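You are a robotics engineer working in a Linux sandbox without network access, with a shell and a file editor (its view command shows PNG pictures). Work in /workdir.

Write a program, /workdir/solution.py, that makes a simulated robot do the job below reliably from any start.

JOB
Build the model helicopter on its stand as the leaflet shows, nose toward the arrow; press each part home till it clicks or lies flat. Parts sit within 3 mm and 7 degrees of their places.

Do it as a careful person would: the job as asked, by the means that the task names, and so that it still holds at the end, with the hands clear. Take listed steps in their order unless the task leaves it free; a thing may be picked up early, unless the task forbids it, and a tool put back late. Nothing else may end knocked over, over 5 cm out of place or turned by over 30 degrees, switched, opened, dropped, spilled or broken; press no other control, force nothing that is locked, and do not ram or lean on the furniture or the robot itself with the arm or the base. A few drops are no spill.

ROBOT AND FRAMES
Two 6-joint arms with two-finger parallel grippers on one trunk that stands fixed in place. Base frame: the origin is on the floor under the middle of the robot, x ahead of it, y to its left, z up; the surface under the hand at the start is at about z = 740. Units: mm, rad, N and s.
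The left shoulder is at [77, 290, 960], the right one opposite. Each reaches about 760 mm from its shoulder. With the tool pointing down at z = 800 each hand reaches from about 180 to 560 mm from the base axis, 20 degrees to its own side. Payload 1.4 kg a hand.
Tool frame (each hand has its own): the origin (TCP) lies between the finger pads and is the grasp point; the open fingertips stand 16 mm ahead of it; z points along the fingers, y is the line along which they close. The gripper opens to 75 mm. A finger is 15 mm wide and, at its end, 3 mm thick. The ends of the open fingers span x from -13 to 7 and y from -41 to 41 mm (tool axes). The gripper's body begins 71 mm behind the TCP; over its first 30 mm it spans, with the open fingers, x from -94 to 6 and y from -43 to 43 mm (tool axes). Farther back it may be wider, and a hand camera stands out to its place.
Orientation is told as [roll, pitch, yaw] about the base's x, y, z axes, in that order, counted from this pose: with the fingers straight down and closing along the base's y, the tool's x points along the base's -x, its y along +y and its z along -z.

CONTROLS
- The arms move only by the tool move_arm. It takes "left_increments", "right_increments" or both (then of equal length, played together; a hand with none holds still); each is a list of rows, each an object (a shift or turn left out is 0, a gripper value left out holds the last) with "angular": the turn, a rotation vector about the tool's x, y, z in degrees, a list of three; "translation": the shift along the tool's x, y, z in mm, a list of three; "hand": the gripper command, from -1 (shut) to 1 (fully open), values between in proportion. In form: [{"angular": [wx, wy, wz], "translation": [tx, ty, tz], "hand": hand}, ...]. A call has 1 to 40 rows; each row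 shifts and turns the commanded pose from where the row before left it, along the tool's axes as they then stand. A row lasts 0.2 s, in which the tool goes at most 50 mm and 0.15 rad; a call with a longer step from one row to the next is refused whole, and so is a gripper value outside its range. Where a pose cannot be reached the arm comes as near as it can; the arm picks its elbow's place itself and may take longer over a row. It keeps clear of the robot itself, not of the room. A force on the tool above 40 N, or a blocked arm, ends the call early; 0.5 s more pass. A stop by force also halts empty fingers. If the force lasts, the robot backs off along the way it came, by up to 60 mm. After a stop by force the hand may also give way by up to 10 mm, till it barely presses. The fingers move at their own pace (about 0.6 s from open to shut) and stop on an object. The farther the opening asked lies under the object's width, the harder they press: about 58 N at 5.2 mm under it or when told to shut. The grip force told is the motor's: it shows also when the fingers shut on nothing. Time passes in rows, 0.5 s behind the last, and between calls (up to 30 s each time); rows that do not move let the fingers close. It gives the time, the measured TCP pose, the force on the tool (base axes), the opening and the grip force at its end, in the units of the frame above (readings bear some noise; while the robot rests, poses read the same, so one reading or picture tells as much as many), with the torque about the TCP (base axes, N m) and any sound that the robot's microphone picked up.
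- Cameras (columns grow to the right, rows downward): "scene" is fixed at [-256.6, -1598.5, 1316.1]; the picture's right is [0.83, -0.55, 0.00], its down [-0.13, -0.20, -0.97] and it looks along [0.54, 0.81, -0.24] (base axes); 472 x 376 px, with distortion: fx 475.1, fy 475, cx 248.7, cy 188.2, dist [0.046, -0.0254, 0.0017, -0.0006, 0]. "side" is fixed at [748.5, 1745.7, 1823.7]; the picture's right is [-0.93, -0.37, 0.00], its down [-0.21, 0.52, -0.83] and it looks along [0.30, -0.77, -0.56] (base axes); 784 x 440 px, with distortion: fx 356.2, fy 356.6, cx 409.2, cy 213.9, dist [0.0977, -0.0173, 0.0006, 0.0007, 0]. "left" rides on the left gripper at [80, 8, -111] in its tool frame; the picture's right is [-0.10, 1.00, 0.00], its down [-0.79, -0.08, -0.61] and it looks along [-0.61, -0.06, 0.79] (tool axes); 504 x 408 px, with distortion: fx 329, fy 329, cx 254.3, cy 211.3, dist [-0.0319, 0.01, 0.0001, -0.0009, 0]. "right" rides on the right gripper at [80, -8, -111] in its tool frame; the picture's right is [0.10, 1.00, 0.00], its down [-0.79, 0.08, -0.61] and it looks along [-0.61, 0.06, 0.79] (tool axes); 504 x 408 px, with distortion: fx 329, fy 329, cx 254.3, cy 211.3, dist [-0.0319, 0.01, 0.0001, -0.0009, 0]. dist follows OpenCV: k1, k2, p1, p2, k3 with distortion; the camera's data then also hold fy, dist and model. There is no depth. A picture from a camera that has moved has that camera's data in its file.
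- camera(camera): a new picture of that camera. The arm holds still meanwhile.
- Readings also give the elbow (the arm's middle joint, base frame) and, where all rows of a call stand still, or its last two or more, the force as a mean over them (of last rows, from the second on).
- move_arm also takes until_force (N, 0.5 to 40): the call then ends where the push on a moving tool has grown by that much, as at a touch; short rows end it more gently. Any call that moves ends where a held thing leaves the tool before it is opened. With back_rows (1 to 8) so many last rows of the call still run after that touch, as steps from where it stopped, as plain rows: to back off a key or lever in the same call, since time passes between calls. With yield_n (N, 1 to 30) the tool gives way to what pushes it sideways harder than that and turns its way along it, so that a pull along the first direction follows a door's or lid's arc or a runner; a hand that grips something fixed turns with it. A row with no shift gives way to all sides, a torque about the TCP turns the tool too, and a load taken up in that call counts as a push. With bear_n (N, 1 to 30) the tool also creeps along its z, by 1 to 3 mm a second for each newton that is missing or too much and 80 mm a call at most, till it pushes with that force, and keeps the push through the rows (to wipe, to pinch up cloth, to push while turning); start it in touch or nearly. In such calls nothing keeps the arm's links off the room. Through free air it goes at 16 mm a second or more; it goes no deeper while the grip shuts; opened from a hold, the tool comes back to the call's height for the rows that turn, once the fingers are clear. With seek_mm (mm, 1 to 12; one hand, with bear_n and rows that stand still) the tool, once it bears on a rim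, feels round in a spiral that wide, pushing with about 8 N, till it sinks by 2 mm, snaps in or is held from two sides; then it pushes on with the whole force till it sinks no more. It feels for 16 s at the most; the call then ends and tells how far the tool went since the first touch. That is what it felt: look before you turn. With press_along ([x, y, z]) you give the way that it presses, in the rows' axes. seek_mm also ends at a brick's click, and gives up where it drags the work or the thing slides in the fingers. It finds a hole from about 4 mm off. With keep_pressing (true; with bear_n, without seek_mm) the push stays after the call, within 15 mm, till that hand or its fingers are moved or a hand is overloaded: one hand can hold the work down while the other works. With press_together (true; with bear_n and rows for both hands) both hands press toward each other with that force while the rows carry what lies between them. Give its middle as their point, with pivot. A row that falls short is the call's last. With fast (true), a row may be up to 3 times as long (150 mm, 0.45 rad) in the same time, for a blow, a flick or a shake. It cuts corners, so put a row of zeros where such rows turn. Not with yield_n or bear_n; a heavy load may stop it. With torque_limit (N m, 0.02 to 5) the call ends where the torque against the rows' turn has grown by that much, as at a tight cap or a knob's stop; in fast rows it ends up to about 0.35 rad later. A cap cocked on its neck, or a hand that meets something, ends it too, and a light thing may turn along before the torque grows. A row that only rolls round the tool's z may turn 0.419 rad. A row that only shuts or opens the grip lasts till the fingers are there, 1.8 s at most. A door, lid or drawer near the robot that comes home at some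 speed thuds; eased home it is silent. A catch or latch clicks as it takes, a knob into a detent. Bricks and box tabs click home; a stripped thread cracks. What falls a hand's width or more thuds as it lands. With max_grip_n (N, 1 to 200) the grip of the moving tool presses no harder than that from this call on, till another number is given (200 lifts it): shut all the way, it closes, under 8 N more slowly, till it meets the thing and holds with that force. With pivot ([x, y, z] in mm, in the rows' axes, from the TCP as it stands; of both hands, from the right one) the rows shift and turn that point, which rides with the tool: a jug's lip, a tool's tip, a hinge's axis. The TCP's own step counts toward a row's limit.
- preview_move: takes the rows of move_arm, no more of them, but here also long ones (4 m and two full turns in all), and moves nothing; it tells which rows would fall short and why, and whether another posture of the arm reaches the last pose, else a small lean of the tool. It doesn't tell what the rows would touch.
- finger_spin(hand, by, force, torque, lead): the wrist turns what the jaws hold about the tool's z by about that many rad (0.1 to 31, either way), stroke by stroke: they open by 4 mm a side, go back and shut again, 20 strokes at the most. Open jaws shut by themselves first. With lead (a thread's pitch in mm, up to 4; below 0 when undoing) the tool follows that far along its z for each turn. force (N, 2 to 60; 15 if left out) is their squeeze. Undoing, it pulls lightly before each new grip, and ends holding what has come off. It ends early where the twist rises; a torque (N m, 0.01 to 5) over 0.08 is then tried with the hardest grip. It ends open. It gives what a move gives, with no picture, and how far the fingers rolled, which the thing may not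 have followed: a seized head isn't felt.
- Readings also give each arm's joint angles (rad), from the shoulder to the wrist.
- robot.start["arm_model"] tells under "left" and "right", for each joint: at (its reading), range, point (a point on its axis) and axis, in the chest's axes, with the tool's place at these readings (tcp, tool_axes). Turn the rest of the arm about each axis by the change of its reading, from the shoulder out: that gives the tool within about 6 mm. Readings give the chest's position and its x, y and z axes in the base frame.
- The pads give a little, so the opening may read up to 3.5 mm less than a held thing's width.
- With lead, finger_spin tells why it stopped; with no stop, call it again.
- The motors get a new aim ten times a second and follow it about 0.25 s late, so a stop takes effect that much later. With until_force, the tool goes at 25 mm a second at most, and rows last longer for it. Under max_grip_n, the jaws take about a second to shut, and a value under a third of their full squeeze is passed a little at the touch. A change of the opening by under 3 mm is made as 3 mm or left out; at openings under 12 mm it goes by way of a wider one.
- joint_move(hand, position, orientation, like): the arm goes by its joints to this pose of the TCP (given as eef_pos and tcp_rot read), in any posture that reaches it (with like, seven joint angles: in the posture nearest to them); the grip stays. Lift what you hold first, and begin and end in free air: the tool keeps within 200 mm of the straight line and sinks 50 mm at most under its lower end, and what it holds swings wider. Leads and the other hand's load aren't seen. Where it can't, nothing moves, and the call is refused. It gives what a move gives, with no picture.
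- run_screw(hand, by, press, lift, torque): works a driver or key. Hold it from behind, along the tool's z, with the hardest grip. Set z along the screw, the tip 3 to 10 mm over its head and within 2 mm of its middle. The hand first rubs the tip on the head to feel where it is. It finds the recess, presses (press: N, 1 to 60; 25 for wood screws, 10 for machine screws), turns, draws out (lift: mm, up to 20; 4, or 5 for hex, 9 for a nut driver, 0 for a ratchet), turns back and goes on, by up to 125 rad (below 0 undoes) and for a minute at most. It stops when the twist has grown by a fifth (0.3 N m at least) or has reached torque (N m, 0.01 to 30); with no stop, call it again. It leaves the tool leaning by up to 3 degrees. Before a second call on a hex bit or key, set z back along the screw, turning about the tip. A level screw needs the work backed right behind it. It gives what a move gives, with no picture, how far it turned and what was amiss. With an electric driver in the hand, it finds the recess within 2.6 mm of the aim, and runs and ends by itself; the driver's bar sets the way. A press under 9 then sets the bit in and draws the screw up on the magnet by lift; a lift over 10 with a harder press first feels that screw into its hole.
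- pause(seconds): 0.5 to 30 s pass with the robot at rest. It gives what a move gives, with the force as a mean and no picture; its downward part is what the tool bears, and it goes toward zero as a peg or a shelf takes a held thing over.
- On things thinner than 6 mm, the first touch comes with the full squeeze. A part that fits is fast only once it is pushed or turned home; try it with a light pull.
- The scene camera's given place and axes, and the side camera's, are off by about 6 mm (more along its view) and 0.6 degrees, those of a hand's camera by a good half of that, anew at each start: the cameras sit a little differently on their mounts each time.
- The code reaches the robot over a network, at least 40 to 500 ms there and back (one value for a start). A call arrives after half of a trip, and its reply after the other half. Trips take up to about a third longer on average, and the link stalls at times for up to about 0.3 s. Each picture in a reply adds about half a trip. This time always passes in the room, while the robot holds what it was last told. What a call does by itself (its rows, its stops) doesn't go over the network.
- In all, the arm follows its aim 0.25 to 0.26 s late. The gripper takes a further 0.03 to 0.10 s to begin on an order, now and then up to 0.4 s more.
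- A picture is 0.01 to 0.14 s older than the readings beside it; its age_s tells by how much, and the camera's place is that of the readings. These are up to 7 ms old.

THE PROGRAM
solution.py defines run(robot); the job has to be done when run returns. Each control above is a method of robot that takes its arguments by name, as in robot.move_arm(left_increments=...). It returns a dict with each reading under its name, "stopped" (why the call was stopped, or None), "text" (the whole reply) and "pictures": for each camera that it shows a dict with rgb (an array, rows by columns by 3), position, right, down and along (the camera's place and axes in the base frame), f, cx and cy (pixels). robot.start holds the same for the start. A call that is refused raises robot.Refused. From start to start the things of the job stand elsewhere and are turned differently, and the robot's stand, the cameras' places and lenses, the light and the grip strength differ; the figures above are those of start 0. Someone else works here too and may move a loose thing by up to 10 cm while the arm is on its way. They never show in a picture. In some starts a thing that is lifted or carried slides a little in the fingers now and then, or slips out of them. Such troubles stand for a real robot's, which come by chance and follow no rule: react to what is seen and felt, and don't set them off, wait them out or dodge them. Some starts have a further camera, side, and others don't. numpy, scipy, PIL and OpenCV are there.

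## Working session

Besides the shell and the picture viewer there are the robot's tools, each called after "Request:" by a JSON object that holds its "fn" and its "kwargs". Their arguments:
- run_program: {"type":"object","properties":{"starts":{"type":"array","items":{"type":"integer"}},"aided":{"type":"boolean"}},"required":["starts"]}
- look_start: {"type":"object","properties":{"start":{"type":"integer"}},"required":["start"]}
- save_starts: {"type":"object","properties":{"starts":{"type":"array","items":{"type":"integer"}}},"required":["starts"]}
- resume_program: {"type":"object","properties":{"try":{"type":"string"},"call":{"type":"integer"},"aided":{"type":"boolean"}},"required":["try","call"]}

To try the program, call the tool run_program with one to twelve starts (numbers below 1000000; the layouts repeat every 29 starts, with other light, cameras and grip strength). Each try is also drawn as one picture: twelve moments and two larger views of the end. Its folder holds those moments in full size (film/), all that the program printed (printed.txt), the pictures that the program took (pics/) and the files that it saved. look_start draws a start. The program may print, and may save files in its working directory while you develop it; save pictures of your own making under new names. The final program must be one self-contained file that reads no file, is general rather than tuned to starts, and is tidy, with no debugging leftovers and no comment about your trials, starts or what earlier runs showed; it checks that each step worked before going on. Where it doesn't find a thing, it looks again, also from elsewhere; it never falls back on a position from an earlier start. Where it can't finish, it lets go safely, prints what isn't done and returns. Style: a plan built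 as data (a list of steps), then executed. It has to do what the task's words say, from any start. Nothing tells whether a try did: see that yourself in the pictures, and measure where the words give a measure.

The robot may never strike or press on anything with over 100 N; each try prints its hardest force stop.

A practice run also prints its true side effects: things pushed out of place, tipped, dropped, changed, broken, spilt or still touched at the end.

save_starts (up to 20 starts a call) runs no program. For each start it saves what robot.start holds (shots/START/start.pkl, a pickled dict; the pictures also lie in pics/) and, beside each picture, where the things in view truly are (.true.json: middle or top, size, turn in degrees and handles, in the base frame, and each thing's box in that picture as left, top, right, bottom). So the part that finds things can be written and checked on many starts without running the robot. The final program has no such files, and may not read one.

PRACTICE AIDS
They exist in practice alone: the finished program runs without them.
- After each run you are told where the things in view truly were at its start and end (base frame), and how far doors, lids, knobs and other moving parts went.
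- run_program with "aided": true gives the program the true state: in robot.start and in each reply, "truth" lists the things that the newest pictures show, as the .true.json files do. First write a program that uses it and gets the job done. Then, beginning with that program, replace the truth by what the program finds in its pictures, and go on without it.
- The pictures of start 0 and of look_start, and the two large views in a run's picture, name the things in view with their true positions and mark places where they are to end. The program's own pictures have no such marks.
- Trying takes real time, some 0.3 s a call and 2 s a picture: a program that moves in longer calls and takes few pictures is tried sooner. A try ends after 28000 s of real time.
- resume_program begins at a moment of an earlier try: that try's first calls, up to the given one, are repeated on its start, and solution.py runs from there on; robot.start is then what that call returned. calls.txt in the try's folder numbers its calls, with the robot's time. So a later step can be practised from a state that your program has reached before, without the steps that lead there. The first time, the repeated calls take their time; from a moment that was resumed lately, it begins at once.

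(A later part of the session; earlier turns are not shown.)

```bash
cd /workdir && cat src/c_parts.py src/i_hand.py
```

```text
from b_arm import *
# ---------------------------------------------------------------- the gripper and the kit

FINGER = [[(5.3, 0, 16), (5.3, 2.8, 16), (-5.6, 0, 16), (-5.6, 2.2, 16), (5.4, 7.6, -11.1), (5.4, 1, -11.1),
           (-18, 0, 2.2), (-44.8, 0, -40)],
          [(5.4, 7.6, -11.1), (5.4, 1, -11.1), (5.5, 22.8, -48), (5.5, 4, -48), (-42.8, 0.5, -40)]]
FINGER_BASE = box(-62, 6, 0, 23, -72, -46)
HOUSING = [box(-94, 6, -45, 45, -175, -71),
           np.array([(x, y, z) for x, z in ((62, -123), (96, -97), (111, -116), (77, -143)) for y in (-30, 30)], float),
           box(-80, 77, -25, 25, -150, -123), box(-85, -3, -40, 40, -270, -175)]


def both_fingers(solids, opening):
    return [(np.add(corners, (0, opening / 2, 0)) * (1, side, 1), "dark") for corners in solids for side in (-1, 1)]


@cache
def fingers(opening):
    return Shape(both_fingers(FINGER, opening))


@cache
def gripper(opening):
    return Shape(both_fingers(FINGER + [FINGER_BASE], opening) + [(corners, "dark") for corners in HOUSING], 4.0)


def placed(x, y, turn, rest):
    return pose(rz(turn), (x, y, 0)) @ rest


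class Kind:
    """A kind of thing: its shape (z up as built, nose toward -x), the ways it can lie and the ways to grip it.

    folds: how many turns about z leave it the same. lies: its rotations at rest, the usual ones first.
    pinches: (middle, width, frames whose y is the closing line, cost, whether it can be fitted from that grip).
    """

    def __init__(self, name, solids, folds=1, pinches=(), lies=(np.eye(3),), usual=1):
        self.name, self.shape, self.folds = name, Shape(solids), folds
        self.turns = np.array([pose(rz(2 * np.pi * i / folds)) for i in range(folds)])
        self.rests = [(pose(R, (0, 0, TABLE - (self.shape.vertices @ R[2]).min())),
                       2 * np.pi * (1 if R[2, 2] < 0.99 else (folds < ROUND) / folds)) for R in lies]
        self.usual_rests = self.rests[:usual]
        self.grips = [(pose(A, middle) @ pose(ry(lean) @ FINGERS_DOWN) @ shift(0, 0, -depth), width,
                       cost + 0.12 * (depth - 5), fits)
                      for middle, width, frames, cost, fits in pinches for A in frames for depth in (5, 8.5, 12)
                      for lean in np.arange(-150, 151, 5) * DEG]

    def nearest(self, T, other):
        """Of the poses that look the same as T, the one that is turned most like the other."""
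        turn = inv(T) @ other
        angle = np.arctan2(turn[1, 0] - turn[0, 1], turn[0, 0] + turn[1, 1])
        pitch = 2 * np.pi / self.folds
        return T @ pose(rz(angle if self.folds == ROUND else pitch * np.round(angle / pitch)))

    def offset(self, T, other):
        """The turn and the shift, in the frame of T, that bring a thing to the other pose."""
        return untwist(inv(T) @ self.nearest(other, T))

    def alike(self, T, other):
        offset = self.offset(T, other)
        return norm(offset[:3]) < 0.3 and norm(offset[3:]) < 9


def headings(*degrees):
    return [rz(a * DEG) for a in degrees]


def stand_solids():
    solids = [(box(-68.2, -46.1, 2.9, 9.3, 10, 12), "gold"),
              (plate([(-68.2, 15, 11), (-68.2, -2.7, 11), (-85.9, 6.1, 11)], (0, 0, 2)), "gold"),
              (box(-89.7, 89.7, -51.7, 51.7, 2.7, 11.95), "slate"), (box(-70, 70, -32, 32, 0, 2.7), "dark")]
    for y in (-34, 34):
        for s in (-1, 1):
            solids += [(box(-15.7, 15.7, y + 4.15 * s, y + 7.5 * s, 11.95, 19), "dark"),
                       (box(57.1 * s, 61.8 * s, y - 5.7, y + 5.7, 11.95, 17.1), "dark")]
    return solids


def gear_solids():
    solids = [box(-37.9, 37.9, -14.8, 14.8, 19, 27.7)]
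    for s in (-1, 1):
        solids += [rod((-55, 34 * s, 3), (55, 34 * s, 3), 2.85), drum(2.8, 27.7, 33.2, 28 * s)]
        for x in (-30, 30):
            solids += [rod((x, 34 * s, 3), (x, 27.4 * s, 17), 2.1), rod((x, 27.4 * s, 17), (x, 14 * s, 22.4), 2.1)]
    return [(corners, "light") for corners in solids]


def frame_solids():
    solids = [(corners, "dark") for corners in (box(-94.8, -41.2, -20, 20, 7.9, 12.6), box(-107, -41.2, -23.3, 23.3, 0, 7.9),
                                                box(-41.2, 107, -16, 16, 0, 7.9), box(-91.6, -44.3, -12.9, 12.9, 7.9, 12.65))]
    for x, outer, inner, top in ((-24, 12.7, 9.7, 16.2), (34, 12.7, 9.7, 16.2), (5, 6.9, 3.2, 35.6)):
        solids += [(drum(outer, 7.9, top, x), "light"), (drum(inner, 7.9, top + 0.05, x), "dark")]
    for x, half, top in ((65.1, 14.4, 12.5), (93.7, 11.4, 15.5)):
        solids += [(box(x - 11.45, x + 11.45, -half, half, 7.9, top), "light"),
                   (box(x - 8.5, x + 8.5, 3 - half, half - 3, 7.9, top + 0.05), "dark")]
    return solids


def tail_solids():
    fins = [plate([(88.2, 0, 23.6), (x, 0, z), (x + 9.5, 0, z), (108, 0, 23.6)], (0, 1.4, 0)) for x, z in ((107, 49.9), (100.4, 0))]
    wing = plate([(x, y, 27.6) for x, y in ((62.3, 0), (76.2, 20), (83.3, 20), (83.3, -20), (76.2, -20))], (0, 0, 1.4))
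    return [(box(-8, 8, -7.5, 7.5, 0, 31.4), "dark"), (rod((8, 0, 23.6), (122.2, 0, 23.6), 2.67), "light")] + [
        (corners, "red") for corners in fins + [wing]]


def canopy_solids():
    ribs = np.array([(-46.5, 3.1, 3.8), (-39, 10.9, 13.5), (-26, 18.5, 23.8), (-9, 23.3, 33.5), (8, 23.3, 40.3),
                     (25, 23.3, 43.2), (46.5, 23.3, 43.2)])

    def skin(stations, start, count, proud):
        c, s = np.cos(np.linspace(start, np.pi - start, count)), np.abs(np.sin(np.linspace(start, np.pi - start, count)))
        return np.vstack([np.c_[np.full(count, x), (np.interp(x, *ribs.T[:2]) + proud) * np.sign(c) * np.abs(c) ** 0.64,
                                (np.interp(x, *ribs.T[::2]) + proud) * s ** 0.64] for x in stations])

    return [(skin(ribs[:, 0], 0, 15, 0), "red"), (skin((-19.4, -9, 8, 21.6), 0.63, 11, 0.3), "dark")]


def rotor_solids(colour, pitch):
    outline = [(x, side * half + sweep, 10.7 + pitch * side * half)
               for x, half, sweep in ((7.5, 3.5, 0), (35, 10.7, 0), (134, 6.7, 6.3)) for side in (-1, 1)]
    return [(drum(8.8, 0, 13.6), colour), (drum(3, 1, 13.65), "dark")] + [
        (plate(np.array(outline) * (s, s, 1), (0, 0, 1.4)), colour) for s in (-1, 1)]


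def flybar_solids():
    return [(drum(7.7, 0, 17.4), "light")] + [
        solid for s in (-1, 1) for solid in ((rod((7 * s, 0, 13), (58.2 * s, 0, 13), 0.9), "light"),
                                             (rod((58.2 * s, 0, 13), (72 * s, 0, 13), 3.3), "dark"))]


def sleeve(colour, radius, height):
    return [(drum(radius, 0, height), colour), (drum(3.2, 1, height + 0.05), "dark")]


ROUND = 24
ACROSS, EITHER_WAY = headings(0), headings(0, 180)
HUB_GRIPS = [(headings(a, -a) if a else ACROSS, (a / 35) ** 2) for a in (0, 15, 30, 45)]
ROTOR_GRIPS = [((0, 0, 9.5), 17.6, frames, cost, True) for frames, cost in HUB_GRIPS] + [
    ((x, (x - 35) / 15.7, 11), 21.4 - (x - 40) / 12.4, EITHER_WAY, 1.5 + x / 50, False) for x in (55, 90)]
STAND = Kind("stand", stand_solids())
BLOCK = Kind("shaft block", [(box(-24.8, 24.8, -19.8, 19.8, 0, 29.7), "brown"), (drum(3.6, 1, 29.75), "dark")], 2)
GEAR = Kind("landing gear", gear_solids(), 2, [((x, 0, 24), 29.6, ACROSS, abs(x) / 20, True) for x in (-12, 0, 12)])
FRAME = Kind("frame", frame_solids(), 1, [((-3, 0, 6.5), 32, EITHER_WAY, 0, True),
                                          ((5, 0, 30), 13.8, headings(*range(0, 360, 30)), 1.5, True)])
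MOTOR = Kind("motor", [(drum(9.05, 3.1, 25.8), "light"), (drum(9.0, 0, 3.1), "dark"), (drum(3.6, 25.8, 35), "gold")], ROUND,
             [((0, 0, z), 18, ACROSS, abs(z - 16) / 12, True) for z in (15, 18, 21)], (ry(90 * DEG), np.eye(3)), 2)
RECEIVER = Kind("receiver", [(box(-7.75, 7.75, -10.75, 10.75, 0, 17.7), "green"), (box(-4.2, 4.2, -5.2, 5.2, 10, 17.75), "dark")], 2,
                [((0, 0, 14), 21.5, ACROSS, 0, True), ((0, 0, 14), 15.5, headings(90), 0, True)])
BATTERY = Kind("battery", [(box(-22.5, 22.5, -11.5, 11.5, 0, 17.5), "blue")], 2,
               [((0, 0, 14), 23, ACROSS, 0, True), ((0, 0, 14), 45, headings(90), 0.7, True)])
SHAFT = Kind("main shaft", [(drum(23.1, 24.2, 28.6), "light"), (drum(2.7, 0, 107), "light"), (drum(6.7, 28.6, 40), "light")], ROUND,
             [((0, 0, 38), 13.4, ACROSS, 0, True)] + [((0, 0, z), 5.4, ACROSS, z / 80, True) for z in (50, 65, 85)], (ry(105 * DEG),))
TAIL = Kind("tail boom", tail_solids(), 1, [((0, 0, 24), 15, EITHER_WAY, 0, True)] + [
    ((x, 0, 23.6), 5.3, [rx(a * DEG) @ A for a in (-55, -45, -35, 0, 35, 45, 55) for A in EITHER_WAY], 1, False) for x in (28, 44)],
    (np.eye(3), ry(-8.3 * DEG) @ rx(90 * DEG), ry(-8.3 * DEG) @ rx(-90 * DEG)), 3)
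CANOPY = Kind("canopy", canopy_solids(), 1, [((x, 0, 17), 46.4, EITHER_WAY, abs(x - 12) / 20, True) for x in (6, 20)])
SWASHPLATE = Kind("swashplate", sleeve("blue", 12.4, 11.8), ROUND, [((0, 0, 9), 24.8, ACROSS, 0, True)])
LOWER_ROTOR = Kind("lower rotor", rotor_solids("dark", 0.12), 2, ROTOR_GRIPS)
SPACER = Kind("spacer", sleeve("gold", 7.4, 17.5), ROUND, [((0, 0, 13), 14.8, ACROSS, 0, True)])
UPPER_ROTOR = Kind("upper rotor", rotor_solids("red", -0.12), 2, ROTOR_GRIPS)
FLYBAR = Kind("flybar", flybar_solids(), 2, [((0, 0, 13), 15.3, frames, cost, True) for frames, cost in HUB_GRIPS])
IN_BLOCK = shift(0, 0, 5.8)
BLOCK_WITH_SHAFT = Kind("shaft in its block", BLOCK.shape.pieces + [(move(IN_BLOCK, c), colour) for c, colour in SHAFT.shape.pieces], 2)


class Step:
    """A part, the part it goes on, its seat there, and how far above the seat the two first meet."""

    def __init__(self, kind, host, seat, entry, turn=0):
        self.kind, self.host, self.seat, self.entry = kind, host, pose(rz(turn * DEG), seat), entry


PLAN = [
    Step(GEAR, STAND, (0, 0, 12), 7),
    Step(FRAME, GEAR, (-5, 0, 28), 6),
    Step(MOTOR, FRAME, (-24, 0, 8), 8.5),
    Step(MOTOR, FRAME, (34, 0, 8), 8.5),
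    Step(RECEIVER, FRAME, (65.1, 0, 8), 5),
    Step(BATTERY, FRAME, (-68, 0, 8), 5),
    Step(SHAFT, FRAME, (5, 0, 12), 24),
    Step(CANOPY, FRAME, (-87.5, 0, 8), 18),
    Step(TAIL, FRAME, (93.7, 0, 8), 8),
    Step(SWASHPLATE, SHAFT, (0, 0, 40), 67),
    Step(LOWER_ROTOR, SHAFT, (0, 0, 52), 55, turn=61),
    Step(SPACER, SHAFT, (0, 0, 66), 41),
    Step(UPPER_ROTOR, SHAFT, (0, 0, 84), 23, turn=-28),
    Step(FLYBAR, SHAFT, (0, 0, 98), 9),
]
from h_sight import *
# ---------------------------------------------------------------- moving a hand

PARKED = np.array([-0.7, -0.3, 2.0, 1.3, np.pi / 2, 0])
GRIP_FORCE = 40
STIFFNESS = np.array([75, 75, 70, 10, 10, 8]) * 1000.0  # N mm / rad, joint by joint


class Trouble(Exception):
    """A move did not go as planned."""


class Dropped(Trouble):
    """The part has left the fingers."""


class Hand:
    def __init__(self, robot, side, world):
        self.robot, self.side, self.world, self.cal = robot, side, world, world.cal
        self.held, self.parked, self.sounds, self.bias = None, False, "", np.zeros(6)
        self.table = table_colour([robot.start["pictures"][side]["rgb"]])
        self.note(robot.start)
        self.aim = self.q

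    def note(self, reply):
        side = self.side
        R = Rotation.from_euler("xyz", reply[side + "_tcp_rot"]).as_matrix() @ FINGERS_DOWN
        self.q = backward(side, pose(R, reply[side + "_eef_pos"]))[0] + self.bias
        self.opening = max(0.0, reply[side + "_gripper_width"])
        self.force = np.array(reply.get(side + "_mean force", reply[side + "_contact_force"]))
        self.stopped = reply.get("stopped")
        self.sounds += "".join(line for line in reply["text"].splitlines() if line.startswith("heard"))
        CLOCK[0] = reply["time"]  # DEV
        for line in reply["text"].split("\n"):  # DEV
            if line and not line.startswith(("left_", "right_", "left joints", "right joints", "time", "chest", "head")): log("   >", line[:200].split("; the commanded")[0])  # DEV

    @property
    def T(self):
        return self.cal.tool(self.side, self.q)

    def play(self, rows, **options):
        for first in range(0, len(rows), 40):
            self.note(self.robot.move_arm(**{self.side + "_increments": rows[first:first + 40]}, **options))
            if self.held and "left the tool" in (self.stopped or ""):
                raise Dropped()
            if self.stopped:
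                return

    def follow(self, postures, pace=45.0, start=None, wait=2, **options):
        """Goes in straight lines through the poses of these joint readings, by so many mm a row."""
        rows, last = [], forward(self.side, self.q if start is None else start)
        for goal in (forward(self.side, q) for q in postures):
            way, start = untwist(inv(last) @ goal), last
            count = int(max(norm(way[3:]) / pace, norm(way[:3]) / (0.0031 * pace))) + 1
            for i in range(count):
                step = untwist(inv(last) @ start @ twist(way * (i + 1) / count))
                rows.append({"angular": (step[:3] / DEG).tolist(), "translation": step[3:].tolist()})
                last = last @ twist(step)
        self.parked = False
        self.play(rows + [{}] * wait, **options)
        self.aim = self.q if self.stopped else postures[-1]

    def posture(self, T):
        return np.clip(self.cal.reading(self.side, T)[0], JOINT_LOW, JOINT_HIGH)

    def line(self, T, pace=12.0, **options):
        self.follow([self.posture(T)], pace, **options)

    def miss(self, T):
        return (T - self.T)[:3, 3]

    def home_in(self, T, across, upright):
        """Corrects for the joints' give until the tool is this near to a pose."""
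        for _ in range(5):
            miss = self.miss(T)
            if norm(miss[:2]) < across and abs(miss[2]) < upright and norm(untwist(inv(self.T) @ T)[:3]) < 0.8 * DEG:
                break
            self.line(lifted(T, -0.4 * miss[2]))

    def bodies(self, q, opening):
        T = self.cal.tool(self.side, q)
        return [(gripper(round(opening)), T)] + ([(self.held.kind.shape, T @ inv(self.held.grip))] if self.held else [])

    def outline(self, q, opening):
        return np.vstack([move(T, shape.vertices) for shape, T in self.bodies(q, opening)])

    def raised(self, q, height, inward):
        """A posture like q with everything above a height, drawn toward the shoulder by a share of the rise."""
        T, rise = forward(self.side, q), max(0, height - self.outline(q, self.opening)[:, 2].min())
        back = unit((shoulder(self.side) - T[:3, 3]) * (1, 1, 0))
        q = backward(self.side, shift(*(rise * (UP + inward * back))) @ T)[0] if rise else q
        return np.clip(q, JOINT_LOW + (0.02, 0.02, 0.12, 0.02, 0.02, 0.02), JOINT_HIGH - 0.02)

    def route(self, goal, opening):
        """Postures from here to a goal by the lowest way that keeps clear of everything."""
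        def gap(q):
            return min(self.world.gap(shape, T, 22) for shape, T in self.bodies(q, opening))

        ends = [(forward(self.side, q)[:3, 3], gap(q), self.outline(q, opening)[:, 2].min()) for q in (self.q, goal)]
        crowding = max(self.world.crowding(self.outline(q, opening)) for q in (self.q, goal))
        best = np.inf, []
        for height, inward in product(np.arange(self.world.safe_height, TABLE + 260, 35), (0.1, 0.6, 1.3)):
            corners = [self.q, self.raised(self.q, height, inward), self.raised(goal, height, inward), goal]
            legs = [np.linspace(a, b, int(np.abs((b - a) * (1.6, 1.6, 1.3, 1, 1, 1)).max() / 0.075) + 2)[1:]
                    for a, b in zip(corners, corners[1:])]
            cost = (height - self.world.safe_height) / 400
            for q in np.vstack(legs):
                points, place = self.outline(q, opening), forward(self.side, q)[:3, 3]
                wanted = min([22] + [there + 0.15 * norm(place - end) - 1.5 for end, there, _ in ends])
                floor = min([self.world.safe_height - 12] + [low + 0.4 * norm((place - end)[:2]) - 4 for end, _, low in ends])
                cost += (max(0, wanted - gap(q)) / 3) ** 2 + (max(0, floor - points[:, 2].min()) / 10) ** 2
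                cost += 0.2 * max(0, self.world.crowding(points) - crowding)
                if cost > best[0]:
                    break
            best = min(best, (cost, list(np.vstack(legs))), key=lambda option: option[0])
            if best[0] < 0.1 + (height - self.world.safe_height) / 400:
                break
        if best[0] > 1: log("route cost", best[0])  # DEV
        return best[1]

    def travel(self, T, opening=None):
        goal = self.posture(T)
        if opening is not None and opening < self.opening - 3:
            self.open(opening)
        near = norm(self.miss(T)) < 12 and np.abs(goal - self.q).max() < 0.15
        self.follow([goal] if near else self.route(goal, self.opening))
        if self.stopped:
            raise Trouble("the %s hand met something on its way" % self.side)
        if opening is not None and opening > self.opening + 3:
            self.open(opening)
        if norm(self.miss(T)) > 5:
            self.line(T)

    def park(self):
        if not self.parked:
            self.travel(self.cal.tool(self.side, PARKED))
            self.parked = True

    def open(self, width):
        self.play([{"hand": float(np.clip(width / 37.5 - 1, -1, 1))}])

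    def shut(self):
        self.play([{"hand": -1.0}], max_grip_n=GRIP_FORCE)

    def picture(self):
        """A picture from the hand at rest; the hand's readings are brought into line with the camera's."""
        for _ in range(4):
            data = self.robot.camera(camera=self.side)["pictures"][self.side]
            picture = Picture(data, self.side, self.opening, self.table, self.held)
            if norm((forward(self.side, picture.q) - forward(self.side, self.q - self.bias))[:3, 3]) < 1.8:
                break
            log("moving")  # DEV
            self.note(self.robot.pause(seconds=0.5))
        self.bias, self.aim, self.q = self.bias + picture.q - self.q, self.aim + picture.q - self.q, picture.q
        picture.number = len(SHOTS); SHOTS.append(dict(data=data, side=self.side, opening=self.opening, table=self.table, time=CLOCK[0]))  # DEV
        return picture

    def bear(self, force, point):
        """Shifts the arm's aim so that its soft joints push straight down with a force, through a point of the tool."""
        T, points, axes = chain(self.side, self.q)
        give = np.cross(axes, move(T, point) - points)[:, 2] * (force - self.force[2]) / STIFFNESS
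        self.follow([self.aim - give], 5.0, self.aim, 3)

    def relax(self):
        """Brings the arm's aim back to where the tool is, so that it no longer pushes."""
        for _ in range(3):
            self.follow([self.q], 8.0, self.aim)
            if self.force[2] < 2.5:
                break
SHOTS = []  # DEV
```

```bash
cd /workdir && cat src/a_geometry.py src/b_arm.py src/d_vision.py
```

```text
from copy import copy
from functools import cache
from itertools import product

import cv2
import numpy as np
from scipy import ndimage
from scipy.spatial import ConvexHull
from scipy.spatial.transform import Rotation

import pickle, time  # DEV
np.set_printoptions(precision=1, suppress=True, linewidth=220)  # DEV
EVENTS, CLOCK, QUIET = [], [0.0], [False]  # DEV
def log(*a):  # DEV
    if not QUIET[0]: print("%5.0f" % CLOCK[0], *[round(float(x), 2) if isinstance(x, (float, np.floating)) else x for x in a], flush=True)  # DEV
def record(tag, picture, kind=None, *a):  # DEV
    EVENTS.append((tag, getattr(picture, "number", None), kind and kind.name, [(x.T, x.quality, x.seen, x.guess) if hasattr(x, "quality") else x for x in a]))  # DEV
# ---------------------------------------------------------------- geometry (mm, rad)

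TABLE = 740.0
UP = np.array([0.0, 0.0, 1.0])
DEG = np.pi / 180


def rx(a):
    c, s = np.cos(a), np.sin(a)
    return np.array([[1, 0, 0], [0, c, -s], [0, s, c]])


def ry(a):
    c, s = np.cos(a), np.sin(a)
    return np.array([[c, 0, s], [0, 1, 0], [-s, 0, c]])


def rz(a):
    c, s = np.cos(a), np.sin(a)
    return np.array([[c, -s, 0], [s, c, 0], [0, 0, 1]])


def pose(R=None, p=(0, 0, 0)):
    T = np.eye(4)
    if R is not None:
        T[:3, :3] = R
    T[:3, 3] = p
    return T


def shift(x, y, z):
    return pose(p=(x, y, z))


def lifted(T, height):
    return shift(0, 0, height) @ T


def inv(T):
    return pose(T[:3, :3].T, -T[:3, :3].T @ T[:3, 3])


def move(T, points):
    return np.asarray(points, float) @ T[:3, :3].T + T[:3, 3]


def norm(v):
    return np.linalg.norm(v, axis=-1)


def unit(v):
    return np.asarray(v, float) / np.maximum(norm(v)[..., None], 1e-12)


def ramp(x, low, high):
    return np.clip((x - low) / (high - low), 0, 1)


def twist(x):
    """Pose from a rotation vector x[:3] and a shift x[3:]."""
    return pose(cv2.Rodrigues(np.array(x[:3], float))[0], x[3:])


def untwist(T):
    return np.r_[Rotation.from_matrix(T[:3, :3]).as_rotvec(), T[:3, 3]]


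def adjoint(T):
    """Carries a small twist from the frame T into the frame that T is given in."""
    A = np.zeros((6, 6))
    A[:3, :3] = A[3:, 3:] = T[:3, :3]
    A[3:, :3] = np.cross(T[:3, 3], T[:3, :3].T).T
    return A


def carry(T, cov):
    return adjoint(T) @ cov @ adjoint(T).T


def spread(turn, travel):
    """Covariance of a twist from its deviations in degrees and mm, each one number or three."""
    return np.diag(np.r_[np.ones(3) * turn * DEG, np.ones(3) * travel] ** 2)


def box(x0, x1, y0, y1, z0, z1):
    return np.array([[x, y, z] for x in (x0, x1) for y in (y0, y1) for z in (z0, z1)], float)


def drum(r, z0, z1, x=0.0, sides=24):
    a = np.arange(sides) * 2 * np.pi / sides
    r *= 1.5 - 0.5 * np.cos(np.pi / sides)
    return np.array([[x + r * np.cos(b), r * np.sin(b), z] for b in a for z in (z0, z1)])


def rod(a, b, r):
    w = unit(np.subtract(b, a))
    u = unit(np.cross(w, UP))
    return a + drum(r, 0, norm(np.subtract(b, a)), sides=12) @ np.array([u, np.cross(w, u), w])


def plate(corners, thickness):
    return np.vstack([np.add(corners, 0.5 * s * np.array(thickness)) for s in (-1, 1)])


class Shape:
    """A rigid thing made of convex solids, each given as its corners and its colour."""

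    def __init__(self, solids, step=1.5):
        self.pieces = list(solids)
        self.vertices = np.vstack([corners for corners, _ in self.pieces])
        self.solids, self.views, edges, first = [], {}, [], 0
        for corners, _ in self.pieces:
            hull = ConvexHull(corners)
            planes = hull.equations[np.unique(hull.equations.round(4), axis=0, return_index=True)[1]]
            middle = (corners.min(0) + corners.max(0)) / 2
            self.solids.append((planes, middle, norm(corners - middle).max()))
            for f, (triangle, neighbours) in enumerate(zip(hull.simplices + first, hull.neighbors)):
                for k, g in enumerate(neighbours):
                    n, m = hull.equations[f, :3], hull.equations[g, :3]
                    if g > f and n @ m < 0.9999:
                        edges.append((triangle[k - 1], triangle[k - 2], n, m))
            first += len(corners)
        a, b, n, m = (np.array(column) for column in zip(*edges))
        along = self.vertices[b] - self.vertices[a]
        count = np.maximum(1, np.round(norm(along) / step)).astype(int)
        e = np.repeat(np.arange(len(a)), count)
        share = np.concatenate([(np.arange(c) + 0.5) / c for c in count])[:, None]
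        self.ends, self.share = (a[e], b[e]), share  # DEV
        self.point = self.vertices[a[e]] + share * along[e]
        self.tangent, self.length = unit(along[e]), (norm(along) / count)[e]
        self.faces, self.sharp = (n[e], m[e]), (n * m).sum(1)[e] < 0.75
        self.middle = (self.vertices.min(0) + self.vertices.max(0)) / 2
        self.radius = norm(self.vertices - self.middle).max()
        probes = np.vstack([self.vertices, self.point])
        self.probes = probes[np.unique(np.round(probes / 2.5), axis=0, return_index=True)[1]]

    def hit(self, eye, rays, grow=0.0):
        """Where eye + t * ray first enters the shape: t (inf for a miss) and the solid's number."""
        best, which, way = np.full(len(rays), np.inf), np.full(len(rays), -1), unit(rays)
        for index, (planes, middle, radius) in enumerate(self.solids):
            to = middle - eye
            near = np.flatnonzero(to @ to - (way @ to) ** 2 < (radius + 2 * abs(grow)) ** 2)
            if len(near):
                rate = rays[near] @ planes[:, :3].T
                t = (grow - planes[:, 3] - planes[:, :3] @ eye) / np.where(np.abs(rate) < 1e-9, 1e-9, rate)
                enter, leave = np.where(rate < 0, t, -np.inf).max(1), np.where(rate >= 0, t, np.inf).min(1)
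                good = (enter < leave) & (enter > 0) & (enter < best[near])
                best[near[good]], which[near[good]] = enter[good], index
        return best, which

    def clearance(self, points, limit=20.0):
        """How far the nearest of these points lies outside the shape (below 0: inside), up to a limit."""
        points = points[norm(points - self.middle) < self.radius + limit]
        for planes, middle, radius in self.solids if len(points) else ():
            near = points[norm(points - middle) < radius + limit]
            if len(near):
                limit = min(limit, (near @ planes[:, :3].T + planes[:, 3]).max(1).min())
        return limit

    def gap(self, other, T, limit):
        """The gap to another shape that has the pose T in this one's frame, up to a limit."""
        if norm(move(T, other.middle) - self.middle) > self.radius + other.radius + limit:
            return limit
        limit = self.clearance(move(T, other.probes), limit)
        return other.clearance(move(inv(T), self.probes), limit) if limit > 0 else limit

    def looks(self, direction):
        """Sample points that show from this direction, with their colours and weights; None is the surround."""
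        key = tuple(np.round(2.6 * unit(direction)))
        if key not in self.views:
            w = unit(key)
            u = unit(np.cross(w, [0.6, 0.7, 0.4]))
            axes = np.array([u, np.cross(w, u)])
            flat = (self.vertices - self.middle) @ axes.T
            pitch = max(0.8, np.sqrt(np.ptp(flat, axis=0).prod()) / 70)
            grid = np.stack(np.meshgrid(*(np.arange(c.min() - 8, c.max() + 8, pitch) for c in flat.T)), -1)
            eye = self.middle + 2000 * w
            rays = self.middle + grid.reshape(-1, 2) @ axes - eye
            t, which = self.hit(eye, rays)
            gap, nearest = ndimage.distance_transform_edt(which.reshape(grid.shape[:2]) < 0, return_indices=True)
            points = eye + t.reshape(gap.shape)[tuple(nearest)].reshape(-1, 1) * rays
            colours = np.array([colour for _, colour in self.pieces] + [None])[which]
            groups = {c: np.flatnonzero(colours == c) for c in dict.fromkeys(colours) if c}
            weights = {c: np.sqrt(len(k)) for c, k in groups.items()}
            counts = {c: int(np.ceil(90 * weights[c] / sum(weights.values()))) for c in groups}
            groups[None], counts[None] = np.flatnonzero(np.abs(gap.ravel() * pitch - 5) < 2), 50
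            dice = np.random.default_rng(0)
            k = np.concatenate([dice.choice(groups[c], counts[c], len(groups[c]) < counts[c]) for c in groups])
            self.views[key] = points[k], colours[k]
        return self.views[key]
from a_geometry import *
# ---------------------------------------------------------------- the arms

SIDE = {"left": 1.0, "right": -1.0}
FINGERS_DOWN = np.diag([-1.0, 1.0, -1.0])
JOINT_LOW = np.array([-2.58, -1.53, 0.35, -1.53, 0.1, -2.05])
JOINT_HIGH = np.array([3.01, 2.05, 3.05, 1.53, 3.0, 2.05])
UPPER_ARM, FOREARM, WRIST, WRIST_TO_TCP = 264.0, np.array([245.0, 0, 60.0]), 74.0, np.array([44.0, 0, 166.3])
CAMERA_MOUNT = {"left": twist([-0.4959, -0.5483, 1.603, 80.1, 8.2, -110.8]),
                "right": twist([-0.5327, -0.4844, 1.4168, 80.4, -7.9, -112.2])}


def shoulder(side):
    return np.array([60.0, 300.0 * SIDE[side], 960.0])


def chain(side, q):
    """The tool's pose, and a point on each joint's axis with that axis."""
    s = SIDE[side]
    A = rz(-s * q[0])
    B = A @ ry(q[1] + q[2] + q[3] - np.pi)
    C = B @ rx(s * (q[4] - np.pi / 2))
    R = C @ rz(s * q[5]) @ FINGERS_DOWN
    links = [shoulder(side), 20 * A[:, 0], UPPER_ARM * A @ ry(q[1])[:, 2], A @ ry(q[1] + q[2] - np.pi / 2) @ FOREARM,
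             -WRIST * B[:, 2], np.zeros(3)]
    points = np.cumsum(links, axis=0)
    axes = np.array([-s * UP, A[:, 1], A[:, 1], A[:, 1], s * B[:, 0], s * C[:, 2]])
    return pose(R, points[-1] + R @ WRIST_TO_TCP), points, axes


def forward(side, q):
    return chain(side, q)[0]


def backward(side, T):
    """Joint angles for tool poses (any number at once), and how far each set is inside its limits."""
    s, R = SIDE[side], T[..., :3, :3]
    x, y, z = np.moveaxis(T[..., :3, 3] - R @ WRIST_TO_TCP - shoulder(side), -1, 0)
    a = np.arctan2(y, x)
    M = R @ FINGERS_DOWN
    ahead, aside = (np.cos(a)[..., None] * M[..., 0, :] + np.sin(a)[..., None] * M[..., 1, :],
                    np.cos(a)[..., None] * M[..., 1, :] - np.sin(a)[..., None] * M[..., 0, :])
    b = np.arctan2(ahead[..., 2], M[..., 2, 2])
    r, z, fore = np.hypot(x, y) - 20 + WRIST * np.sin(b), z + WRIST * np.cos(b), norm(FOREARM)
    k = (r * r + z * z - UPPER_ARM ** 2 - fore ** 2) / (2 * UPPER_ARM * fore)
    bend = np.arccos(np.clip(k, -1, 1))
    q2 = np.arctan2(r, z) - np.arctan2(fore * np.sin(bend), UPPER_ARM + fore * np.cos(bend))
    q3 = bend + np.arctan2(FOREARM[2], FOREARM[0])
    q = np.stack([-s * a, q2, q3, b + np.pi - q2 - q3, np.pi / 2 - s * np.arcsin(np.clip(aside[..., 2], -1, 1)),
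                  s * np.arctan2(aside[..., 0], aside[..., 1])], -1)
    return q, np.minimum(np.minimum(q - JOINT_LOW, JOINT_HIGH - q).min(-1), 2 * (0.97 - k))


def weight_on_joints(q):
    """The arm's own weight on each joint, in proportion."""
    _, upper, fore, hand, lean, _ = np.moveaxis(q, -1, 0)
    hand = upper + fore + hand - np.pi
    fore = np.cos(upper + fore - np.pi / 2 - 0.24) - 0.3 * np.sin(hand)
    return np.stack([0 * fore, np.sin(upper) + 0.6 * fore, fore, -np.sin(hand), -np.cos(hand) * np.cos(lean), 0 * fore], -1)
from c_parts import *
# ---------------------------------------------------------------- pictures

COLOURS = [None, "dark", "light", "slate", "red", "blue", "green", "gold", "brown"]


def sample(image, uv):
    uv = uv.astype(np.float32)
    return cv2.remap(image, uv[..., 0], uv[..., 1], cv2.INTER_LINEAR, borderMode=cv2.BORDER_REPLICATE)


def table_colour(images):
    """The commonest colour in the half of these pictures that the fingers leave free."""
    logs = np.log(np.vstack([image[:len(image) // 2:3, ::3].reshape(-1, 3) for image in images]) + 8.0)
    tint = logs - logs[:, 1:2]
    near = np.ones(len(logs), bool)
    for width in (0.25, 0.12, 0.06):
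        near = norm(tint - np.median(tint[near], axis=0)) < width
    return np.median(tint[near], axis=0) + np.median(logs[near, 1])


class Picture:
    """A hand camera's picture, freed of distortion, with the joint angles at which it was taken."""

    def __init__(self, data, side, opening, table, held=None):
        K = np.array([[data["f"], 0, data["cx"]], [0, data.get("fy", data["f"]), data["cy"]], [0, 0, 1]])
        self.f, self.c, self.size = np.diag(K)[:2], K[:2, 2], np.array(data["rgb"].shape[1::-1])
        maps = cv2.initUndistortRectifyMap(K, np.array(data.get("dist", [0] * 5), float), None, K,
                                           tuple(self.size), cv2.CV_32FC1)
        rgb = cv2.remap(data["rgb"].astype(np.float32), *maps, cv2.INTER_CUBIC, borderMode=cv2.BORDER_REPLICATE)
        self.rgb = cv2.GaussianBlur(np.clip(rgb, 0, 255), (0, 0), 0.6)
        axes = Rotation.from_matrix(np.array([data["right"], data["down"], data["along"]]).T).as_matrix()
        self.q = backward(side, pose(axes, data["position"]) @ inv(CAMERA_MOUNT[side]))[0]
        self.side, self.opening, self.table, self.held, self.maps = side, opening, table, held, None

    def project(self, points):
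        return points[..., :2] / np.maximum(points[..., 2:], 1.0) * self.f + self.c

    def rays(self, uv):
        return np.c_[(np.asarray(uv, float) - self.c) / self.f, np.ones(len(uv))]

    def inside(self, uv, border=3):
        return ((uv > border) & (uv < self.size - 1 - border)).all(-1)

    def colour_maps(self):
        """For each of COLOURS, how well each pixel fits it; the first is the bare table."""
        if self.maps is None:
            logs = np.log(self.rgb + 8) - self.table
            a, b, light = logs[..., 0] - logs[..., 1], logs[..., 2] - logs[..., 1], logs.mean(-1)
            cool, plain = 0.87 * b - 0.5 * a, ramp(np.abs(0.87 * a + 0.5 * b), 0.18, 0.1)
            self.maps = np.array([
                ramp(np.hypot(a, b / 1.4), 0.09, 0.045) * ramp(light, -0.95, -0.6),
                ramp(light, -0.4, -0.65) * plain * ramp(cool, 0.55, 0.42),
                ramp(light, -0.7, -0.35) * plain * ramp(cool, 0.04, 0.12) * ramp(cool, 0.42, 0.34),
                ramp(light, -1.0, -0.7) * plain * ramp(cool, 0.28, 0.35) * ramp(cool, 0.62, 0.52),
                ramp(a, 0.12, 0.3) * ramp(b, -0.15, -0.03),
                ramp(cool, 0.42, 0.55),
                ramp(a, -0.08, -0.2) * ramp(b, 0.1, 0.0),
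                ramp(b, -0.1, -0.28) * ramp(a, -0.25, -0.15),
                ramp(a, 0.04, 0.09) * ramp(a, 0.33, 0.25) * ramp(b, 0.04, -0.02) * ramp(b, -0.4, -0.28)], np.float32)
        return self.maps

    def covered(self, shapes, margin):
        """The pixels behind these (shape, pose in the camera's frame) pairs."""
        mask = np.zeros(self.size[::-1], np.uint8)
        for shape, T in shapes:
            for corners, _ in shape.pieces:
                points = move(T, corners)
                if points[:, 2].min() > 5:
                    cv2.fillConvexPoly(mask, cv2.convexHull(self.project(points).round().astype(np.int32)), 1)
        return cv2.dilate(mask, np.ones((2 * margin + 1,) * 2, np.uint8)) > 0


def visible_edges(picture, shape, T, others=(), outline_only=False):
    """The edge samples of a shape at pose T (camera frame) that the picture should show."""
    eye = inv(T)[:3, 3]
    back = eye - shape.point
    a, b = ((back * face).sum(1) > 0 for face in shape.faces)
    k = np.flatnonzero((a != b) | (shape.sharp & a & b & (not outline_only)))
    X = move(T, shape.point[k])
    keep = (X[:, 2] > 30) & picture.inside(picture.project(X))
    k, X = k[keep], X[keep]
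    keep = shape.hit(eye, -back[k], -0.15)[0] > (99 if outline_only else 0.999)
    for other, place, grow in others:
        keep &= other.hit(inv(place)[:3, 3], X @ place[:3, :3], grow)[0] > 0.999
    return k[keep]


def edge_profiles(picture, shape, T, k, reach):
    """Contrast across each edge sample, how a twist of the shape moves the sample, and its weight."""
    X = move(T, shape.point[k])
    uv = picture.project(X)
    along = picture.project(X + shape.tangent[k] @ T[:3, :3].T) - uv
    t = unit(along)
    n = t[:, ::-1] * [1, -1]
    steps = np.arange(-reach - 1, reach + 1.01, 0.5)
    places = uv[:, None] + steps[:, None] * n[:, None]
    shades = sum(sample(picture.rgb, places + a * t[:, None]) for a in (-1, 0, 1)) / 3
    slope = norm(shades[:, 2:] - shades[:, :-2])
    contrast = slope / ((shades[:, 2:] + shades[:, :-2]).mean(2) / 2 + 25)
    a = n * picture.f / X[:, 2:]
    g = np.c_[a, -(a * X[:, :2]).sum(1) / X[:, 2]] @ T[:3, :3]
    weight = np.minimum(norm(along) * shape.length[k] / 3, 1)
    return steps[1:-1], slope, contrast, np.c_[np.cross(shape.point[k], g), g], weight


def nearest_edges(steps, slope, contrast, reach):
    """Offset and strength of the likeliest edge in each profile."""
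    peak = (slope[:, 1:-1] >= slope[:, 2:]) & (slope[:, 1:-1] > slope[:, :-2])
    strength = peak * contrast[:, 1:-1]
    j = (strength / (strength + 0.15) * np.exp(-(steps[1:-1] / reach) ** 2)).argmax(1)
    i = np.arange(len(j))
    a, b, c = slope[i, j], slope[i, j + 1], slope[i, j + 2]
    offset = steps[j + 1] + np.clip(0.25 * (a - c) / np.minimum(a - 2 * b + c, -1e-6), -0.5, 0.5)
    return offset, strength[i, j] ** 2 / (strength[i, j] ** 2 + 0.08 ** 2)


def fuse(A, cov_a, B, cov_b):
    """The pose and covariance from two independent estimates."""
    gain = cov_a @ np.linalg.inv(cov_a + cov_b)
    return A @ twist(gain @ untwist(inv(A) @ B)), cov_a - gain @ cov_a


class Fit:
    """The pose (camera frame) at which a shape's edges lie best on a picture's, near a guess with a covariance."""

    def __init__(self, picture, shape, guess, cov, others=(), outline_only=False):
        self.T, self.cov, self.quality, self.seen = guess, cov, 0.0, 0.0
        self.guess = guess  # DEV
        prior = np.linalg.inv(cov)
        for reach in (None, 3.0, 2.0, 1.5, 1.5):
            if reach != 1.5:
                k = visible_edges(picture, shape, self.T, others, outline_only)
            if len(k) < 8:
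                return
            if reach is None:
                self.T = guess @ twist(self.search(picture, shape, k[::1 + len(k) // 500], cov))
                continue
            steps, slope, contrast, J, weight = edge_profiles(picture, shape, self.T, k, reach)
            offset, strength = nearest_edges(steps, slope, contrast, reach)
            away, step = untwist(inv(guess) @ self.T), np.zeros(6)
            for _ in range(3):
                w = weight * strength / (1 + ((offset - J @ step) / (0.35 * reach)) ** 2)
                info, pull = J.T @ (J * w[:, None]), J.T @ (w * offset)
                step = np.linalg.solve(info + prior, pull - prior @ away)
            self.T = self.T @ twist(step)
        self.seen = weight.sum()
        self.quality = (weight * strength * (np.abs(offset - J @ step) < 1)).sum() / self.seen
        self.settle(shape.point[k], info, pull - info @ step, guess)

    def settle(self, points, info, pull, guess):
        """Weighs the fit against the guess; an outline that is slightly too wide makes a thing seem nearer."""
        X, eye = move(self.T, points), inv(self.T)[:3, 3] - points.mean(0)
        size = norm(unit(X) - unit(X.mean(0))).mean() * norm(eye)
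        depth = np.r_[0, 0, 0, eye] * (0.003 + 0.12 / size)
        self.own_cov = np.linalg.inv(info + np.linalg.inv(spread(20, 50)))
        self.own = self.T @ twist(self.own_cov @ pull)
        self.own_cov = self.own_cov + np.outer(depth, depth) + spread(6 / size, 0.08)
        self.T, self.cov = fuse(guess, self.cov, self.own, self.own_cov)

    def search(self, picture, shape, k, cov):
        """Tries twists drawn from the covariance, ever closer round the best of them."""
        J = edge_profiles(picture, shape, self.T, k, 0)[3]
        reach = np.clip(np.ceil(3 * np.percentile(np.sqrt(((J @ cov) * J).sum(1)), 90)), 2, 40)
        steps, _, contrast, J, weight = edge_profiles(picture, shape, self.T, k, reach)
        strength = contrast / (contrast + 0.12)
        strength -= ndimage.uniform_filter1d(strength, 17, axis=1)
        root, dice, best = np.linalg.cholesky(cov), np.random.default_rng(0), np.zeros((1, 6))
        for width, keep in ((1.0, 24), (0.4, 12), (0.16, 6), (0.07, 1)):
            blurred = ndimage.gaussian_filter1d(strength, max(0.3 * width * reach, 0.5), axis=1)
            tries = np.vstack([best, np.repeat(best, 900 // len(best), 0) + width * dice.normal(size=(900 // len(best) * len(best), 6))])
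            index = np.clip(np.round(2 * (tries @ root.T @ J.T - steps[0])), 0, len(steps) - 1).astype(int)
            score = blurred[np.arange(len(k)), index] @ weight
            best = tries[np.argsort(0.004 * abs(score.max()) * (tries ** 2).sum(1) - score)[:keep]]
        return root @ best[0]


class Finder:
    """Finds things that lie on the table in one picture, by their colours."""

    def __init__(self, picture, camera, hidden):
        self.picture, self.camera, self.view = picture, camera, inv(camera)
        self.scale = picture.f[0] / (1.15 * (camera[2, 3] - TABLE))
        self.maps = picture.colour_maps() * ~hidden
        self.known = np.pad(~hidden[2:-2, 2:-2], 2)
        wide = np.ones((2 * int(round(2.5 * self.scale)) + 1,) * 2, np.uint8)
        self.rough = np.array([self.maps[0]] + [cv2.dilate(m, wide) for m in self.maps[1:]])

    def scores(self, shape, rest, turn, spots, maps):
        """How well the shape, resting so and turned so, fits the picture at each of these spots."""
        T = placed(*spots.mean(0), turn, rest)
        points, colours = shape.looks(move(inv(T), self.camera[:3, 3]) - shape.middle)
        X = move(self.view @ placed(0, 0, turn, rest), points) + (spots @ self.view[:3, :2].T)[:, None]
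        u, v = np.moveaxis(np.clip(self.picture.project(X) + 0.5, 0, self.picture.size - 1).astype(int), -1, 0)
        layer = np.array([COLOURS.index(c) for c in colours])
        match, known, own = maps[layer, v, u], self.known[v, u], layer > 0
        inner, outer = ((match * known)[:, k].sum(1) / (known[:, k].sum(1) + 1e-6) for k in (own, ~own))
        return inner * np.sqrt(outer) * ramp(known.mean(1), 0.3, 0.75) * (0.8 + 0.2 * known.mean(1))

    def shown(self, shape, T):
        """The share of a shape at pose T that the picture shows."""
        X = move(self.view @ T, shape.probes)
        u, v = np.clip(self.picture.project(X) + 0.5, 0, self.picture.size - 1).astype(int).T
        share = (self.known[v, u] & (X[:, 2] > 30)).mean()
        return share * ramp(share, 0.3, 0.8)

    def agreement(self, shape, T):
        around = np.array(list(product((0, -1.5, 1.5), repeat=2)))
        return self.scores(shape, shift(-T[0, 3], -T[1, 3], 0) @ T, 0, T[:2, 3] + around, self.maps).max()

    def polish(self, shape, rest, x, y, turn):
        around = np.array([[i, j] for i in (0, -1, 1) for j in (0, -1, 1)])
        for step in (3.0, 2.0, 2.0, 1.0, 1.0):
            turns = turn + np.array([0, -1, 1]) * min(1.5 * step / shape.radius, 0.2)
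            centre = np.array([x, y]) + move(placed(0, 0, turn, rest), shape.middle)[:2]
            spots = [centre - move(placed(0, 0, t, rest), shape.middle)[:2] + step * around for t in turns]
            scores = np.array([self.scores(shape, rest, t, s, self.maps) for t, s in zip(turns, spots)])
            i, j = np.unravel_index(scores.argmax(), scores.shape)
            (x, y), turn = spots[i][j], turns[i]
        return scores.max(), placed(x, y, turn, rest)

    def find(self, shape, rests, near=None, within=np.inf):
        """The likeliest (score, pose) pairs; the search starts from the colour of the shape's first solid."""
        key = self.maps[COLOURS.index(shape.pieces[0][1])] > 0.4
        size = int(self.scale * (60 + shape.radius))
        key &= cv2.blur(self.maps[0], (size, size)) > 0.12 * cv2.blur(self.known.astype(np.float32), (size, size))
        v, u = np.nonzero(key)
        cell = max(2, int(4 * self.scale))
        first = np.unique(v // cell * 1000 + u // cell, return_index=True)[1]
        rays = self.picture.rays(np.c_[u[first], v[first]]) @ self.camera[:3, :3].T
        rays, found = rays[rays[:, 2] < -0.3], []
        for rest, period in rests:
            anchor = move(rest, shape.solids[0][1])
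            seeds = self.camera[:2, 3] + rays[:, :2] * (anchor[2] - self.camera[2, 3]) / rays[:, 2:]
            seeds = seeds[(seeds[:, 0] > 120) & (seeds[:, 0] < 850)]
            if near is not None:
                seeds = seeds[norm(seeds - near[:2]) < within + shape.radius]
            patch = np.unique(np.round(seeds / 150), axis=0, return_inverse=True)[1].ravel()
            for group in (seeds[patch == i] for i in range(patch.max(initial=-1) + 1)):
                turns = np.arange(0, max(period, 0.01), min(7 / shape.radius, 0.4))
                spots = [group - (rz(t) @ anchor)[:2] for t in turns]
                scores = np.array([self.scores(shape, rest, t, s, self.rough) for t, s in zip(turns, spots)])
                for _ in range(3):
                    i, j = np.unravel_index(scores.argmax(), scores.shape)
                    if scores[i, j] > 0.4:
                        found.append((scores[i, j], rest, *spots[i][j], turns[i]))
                    scores[np.ix_(np.cos(turns - turns[i]) > 0.5, norm(group - group[j]) < 15)] = 0
        found.sort(key=lambda f: -f[0])
        return sorted((self.polish(shape, *f[1:]) for f in found[:10]), key=lambda f: -f[0])
```

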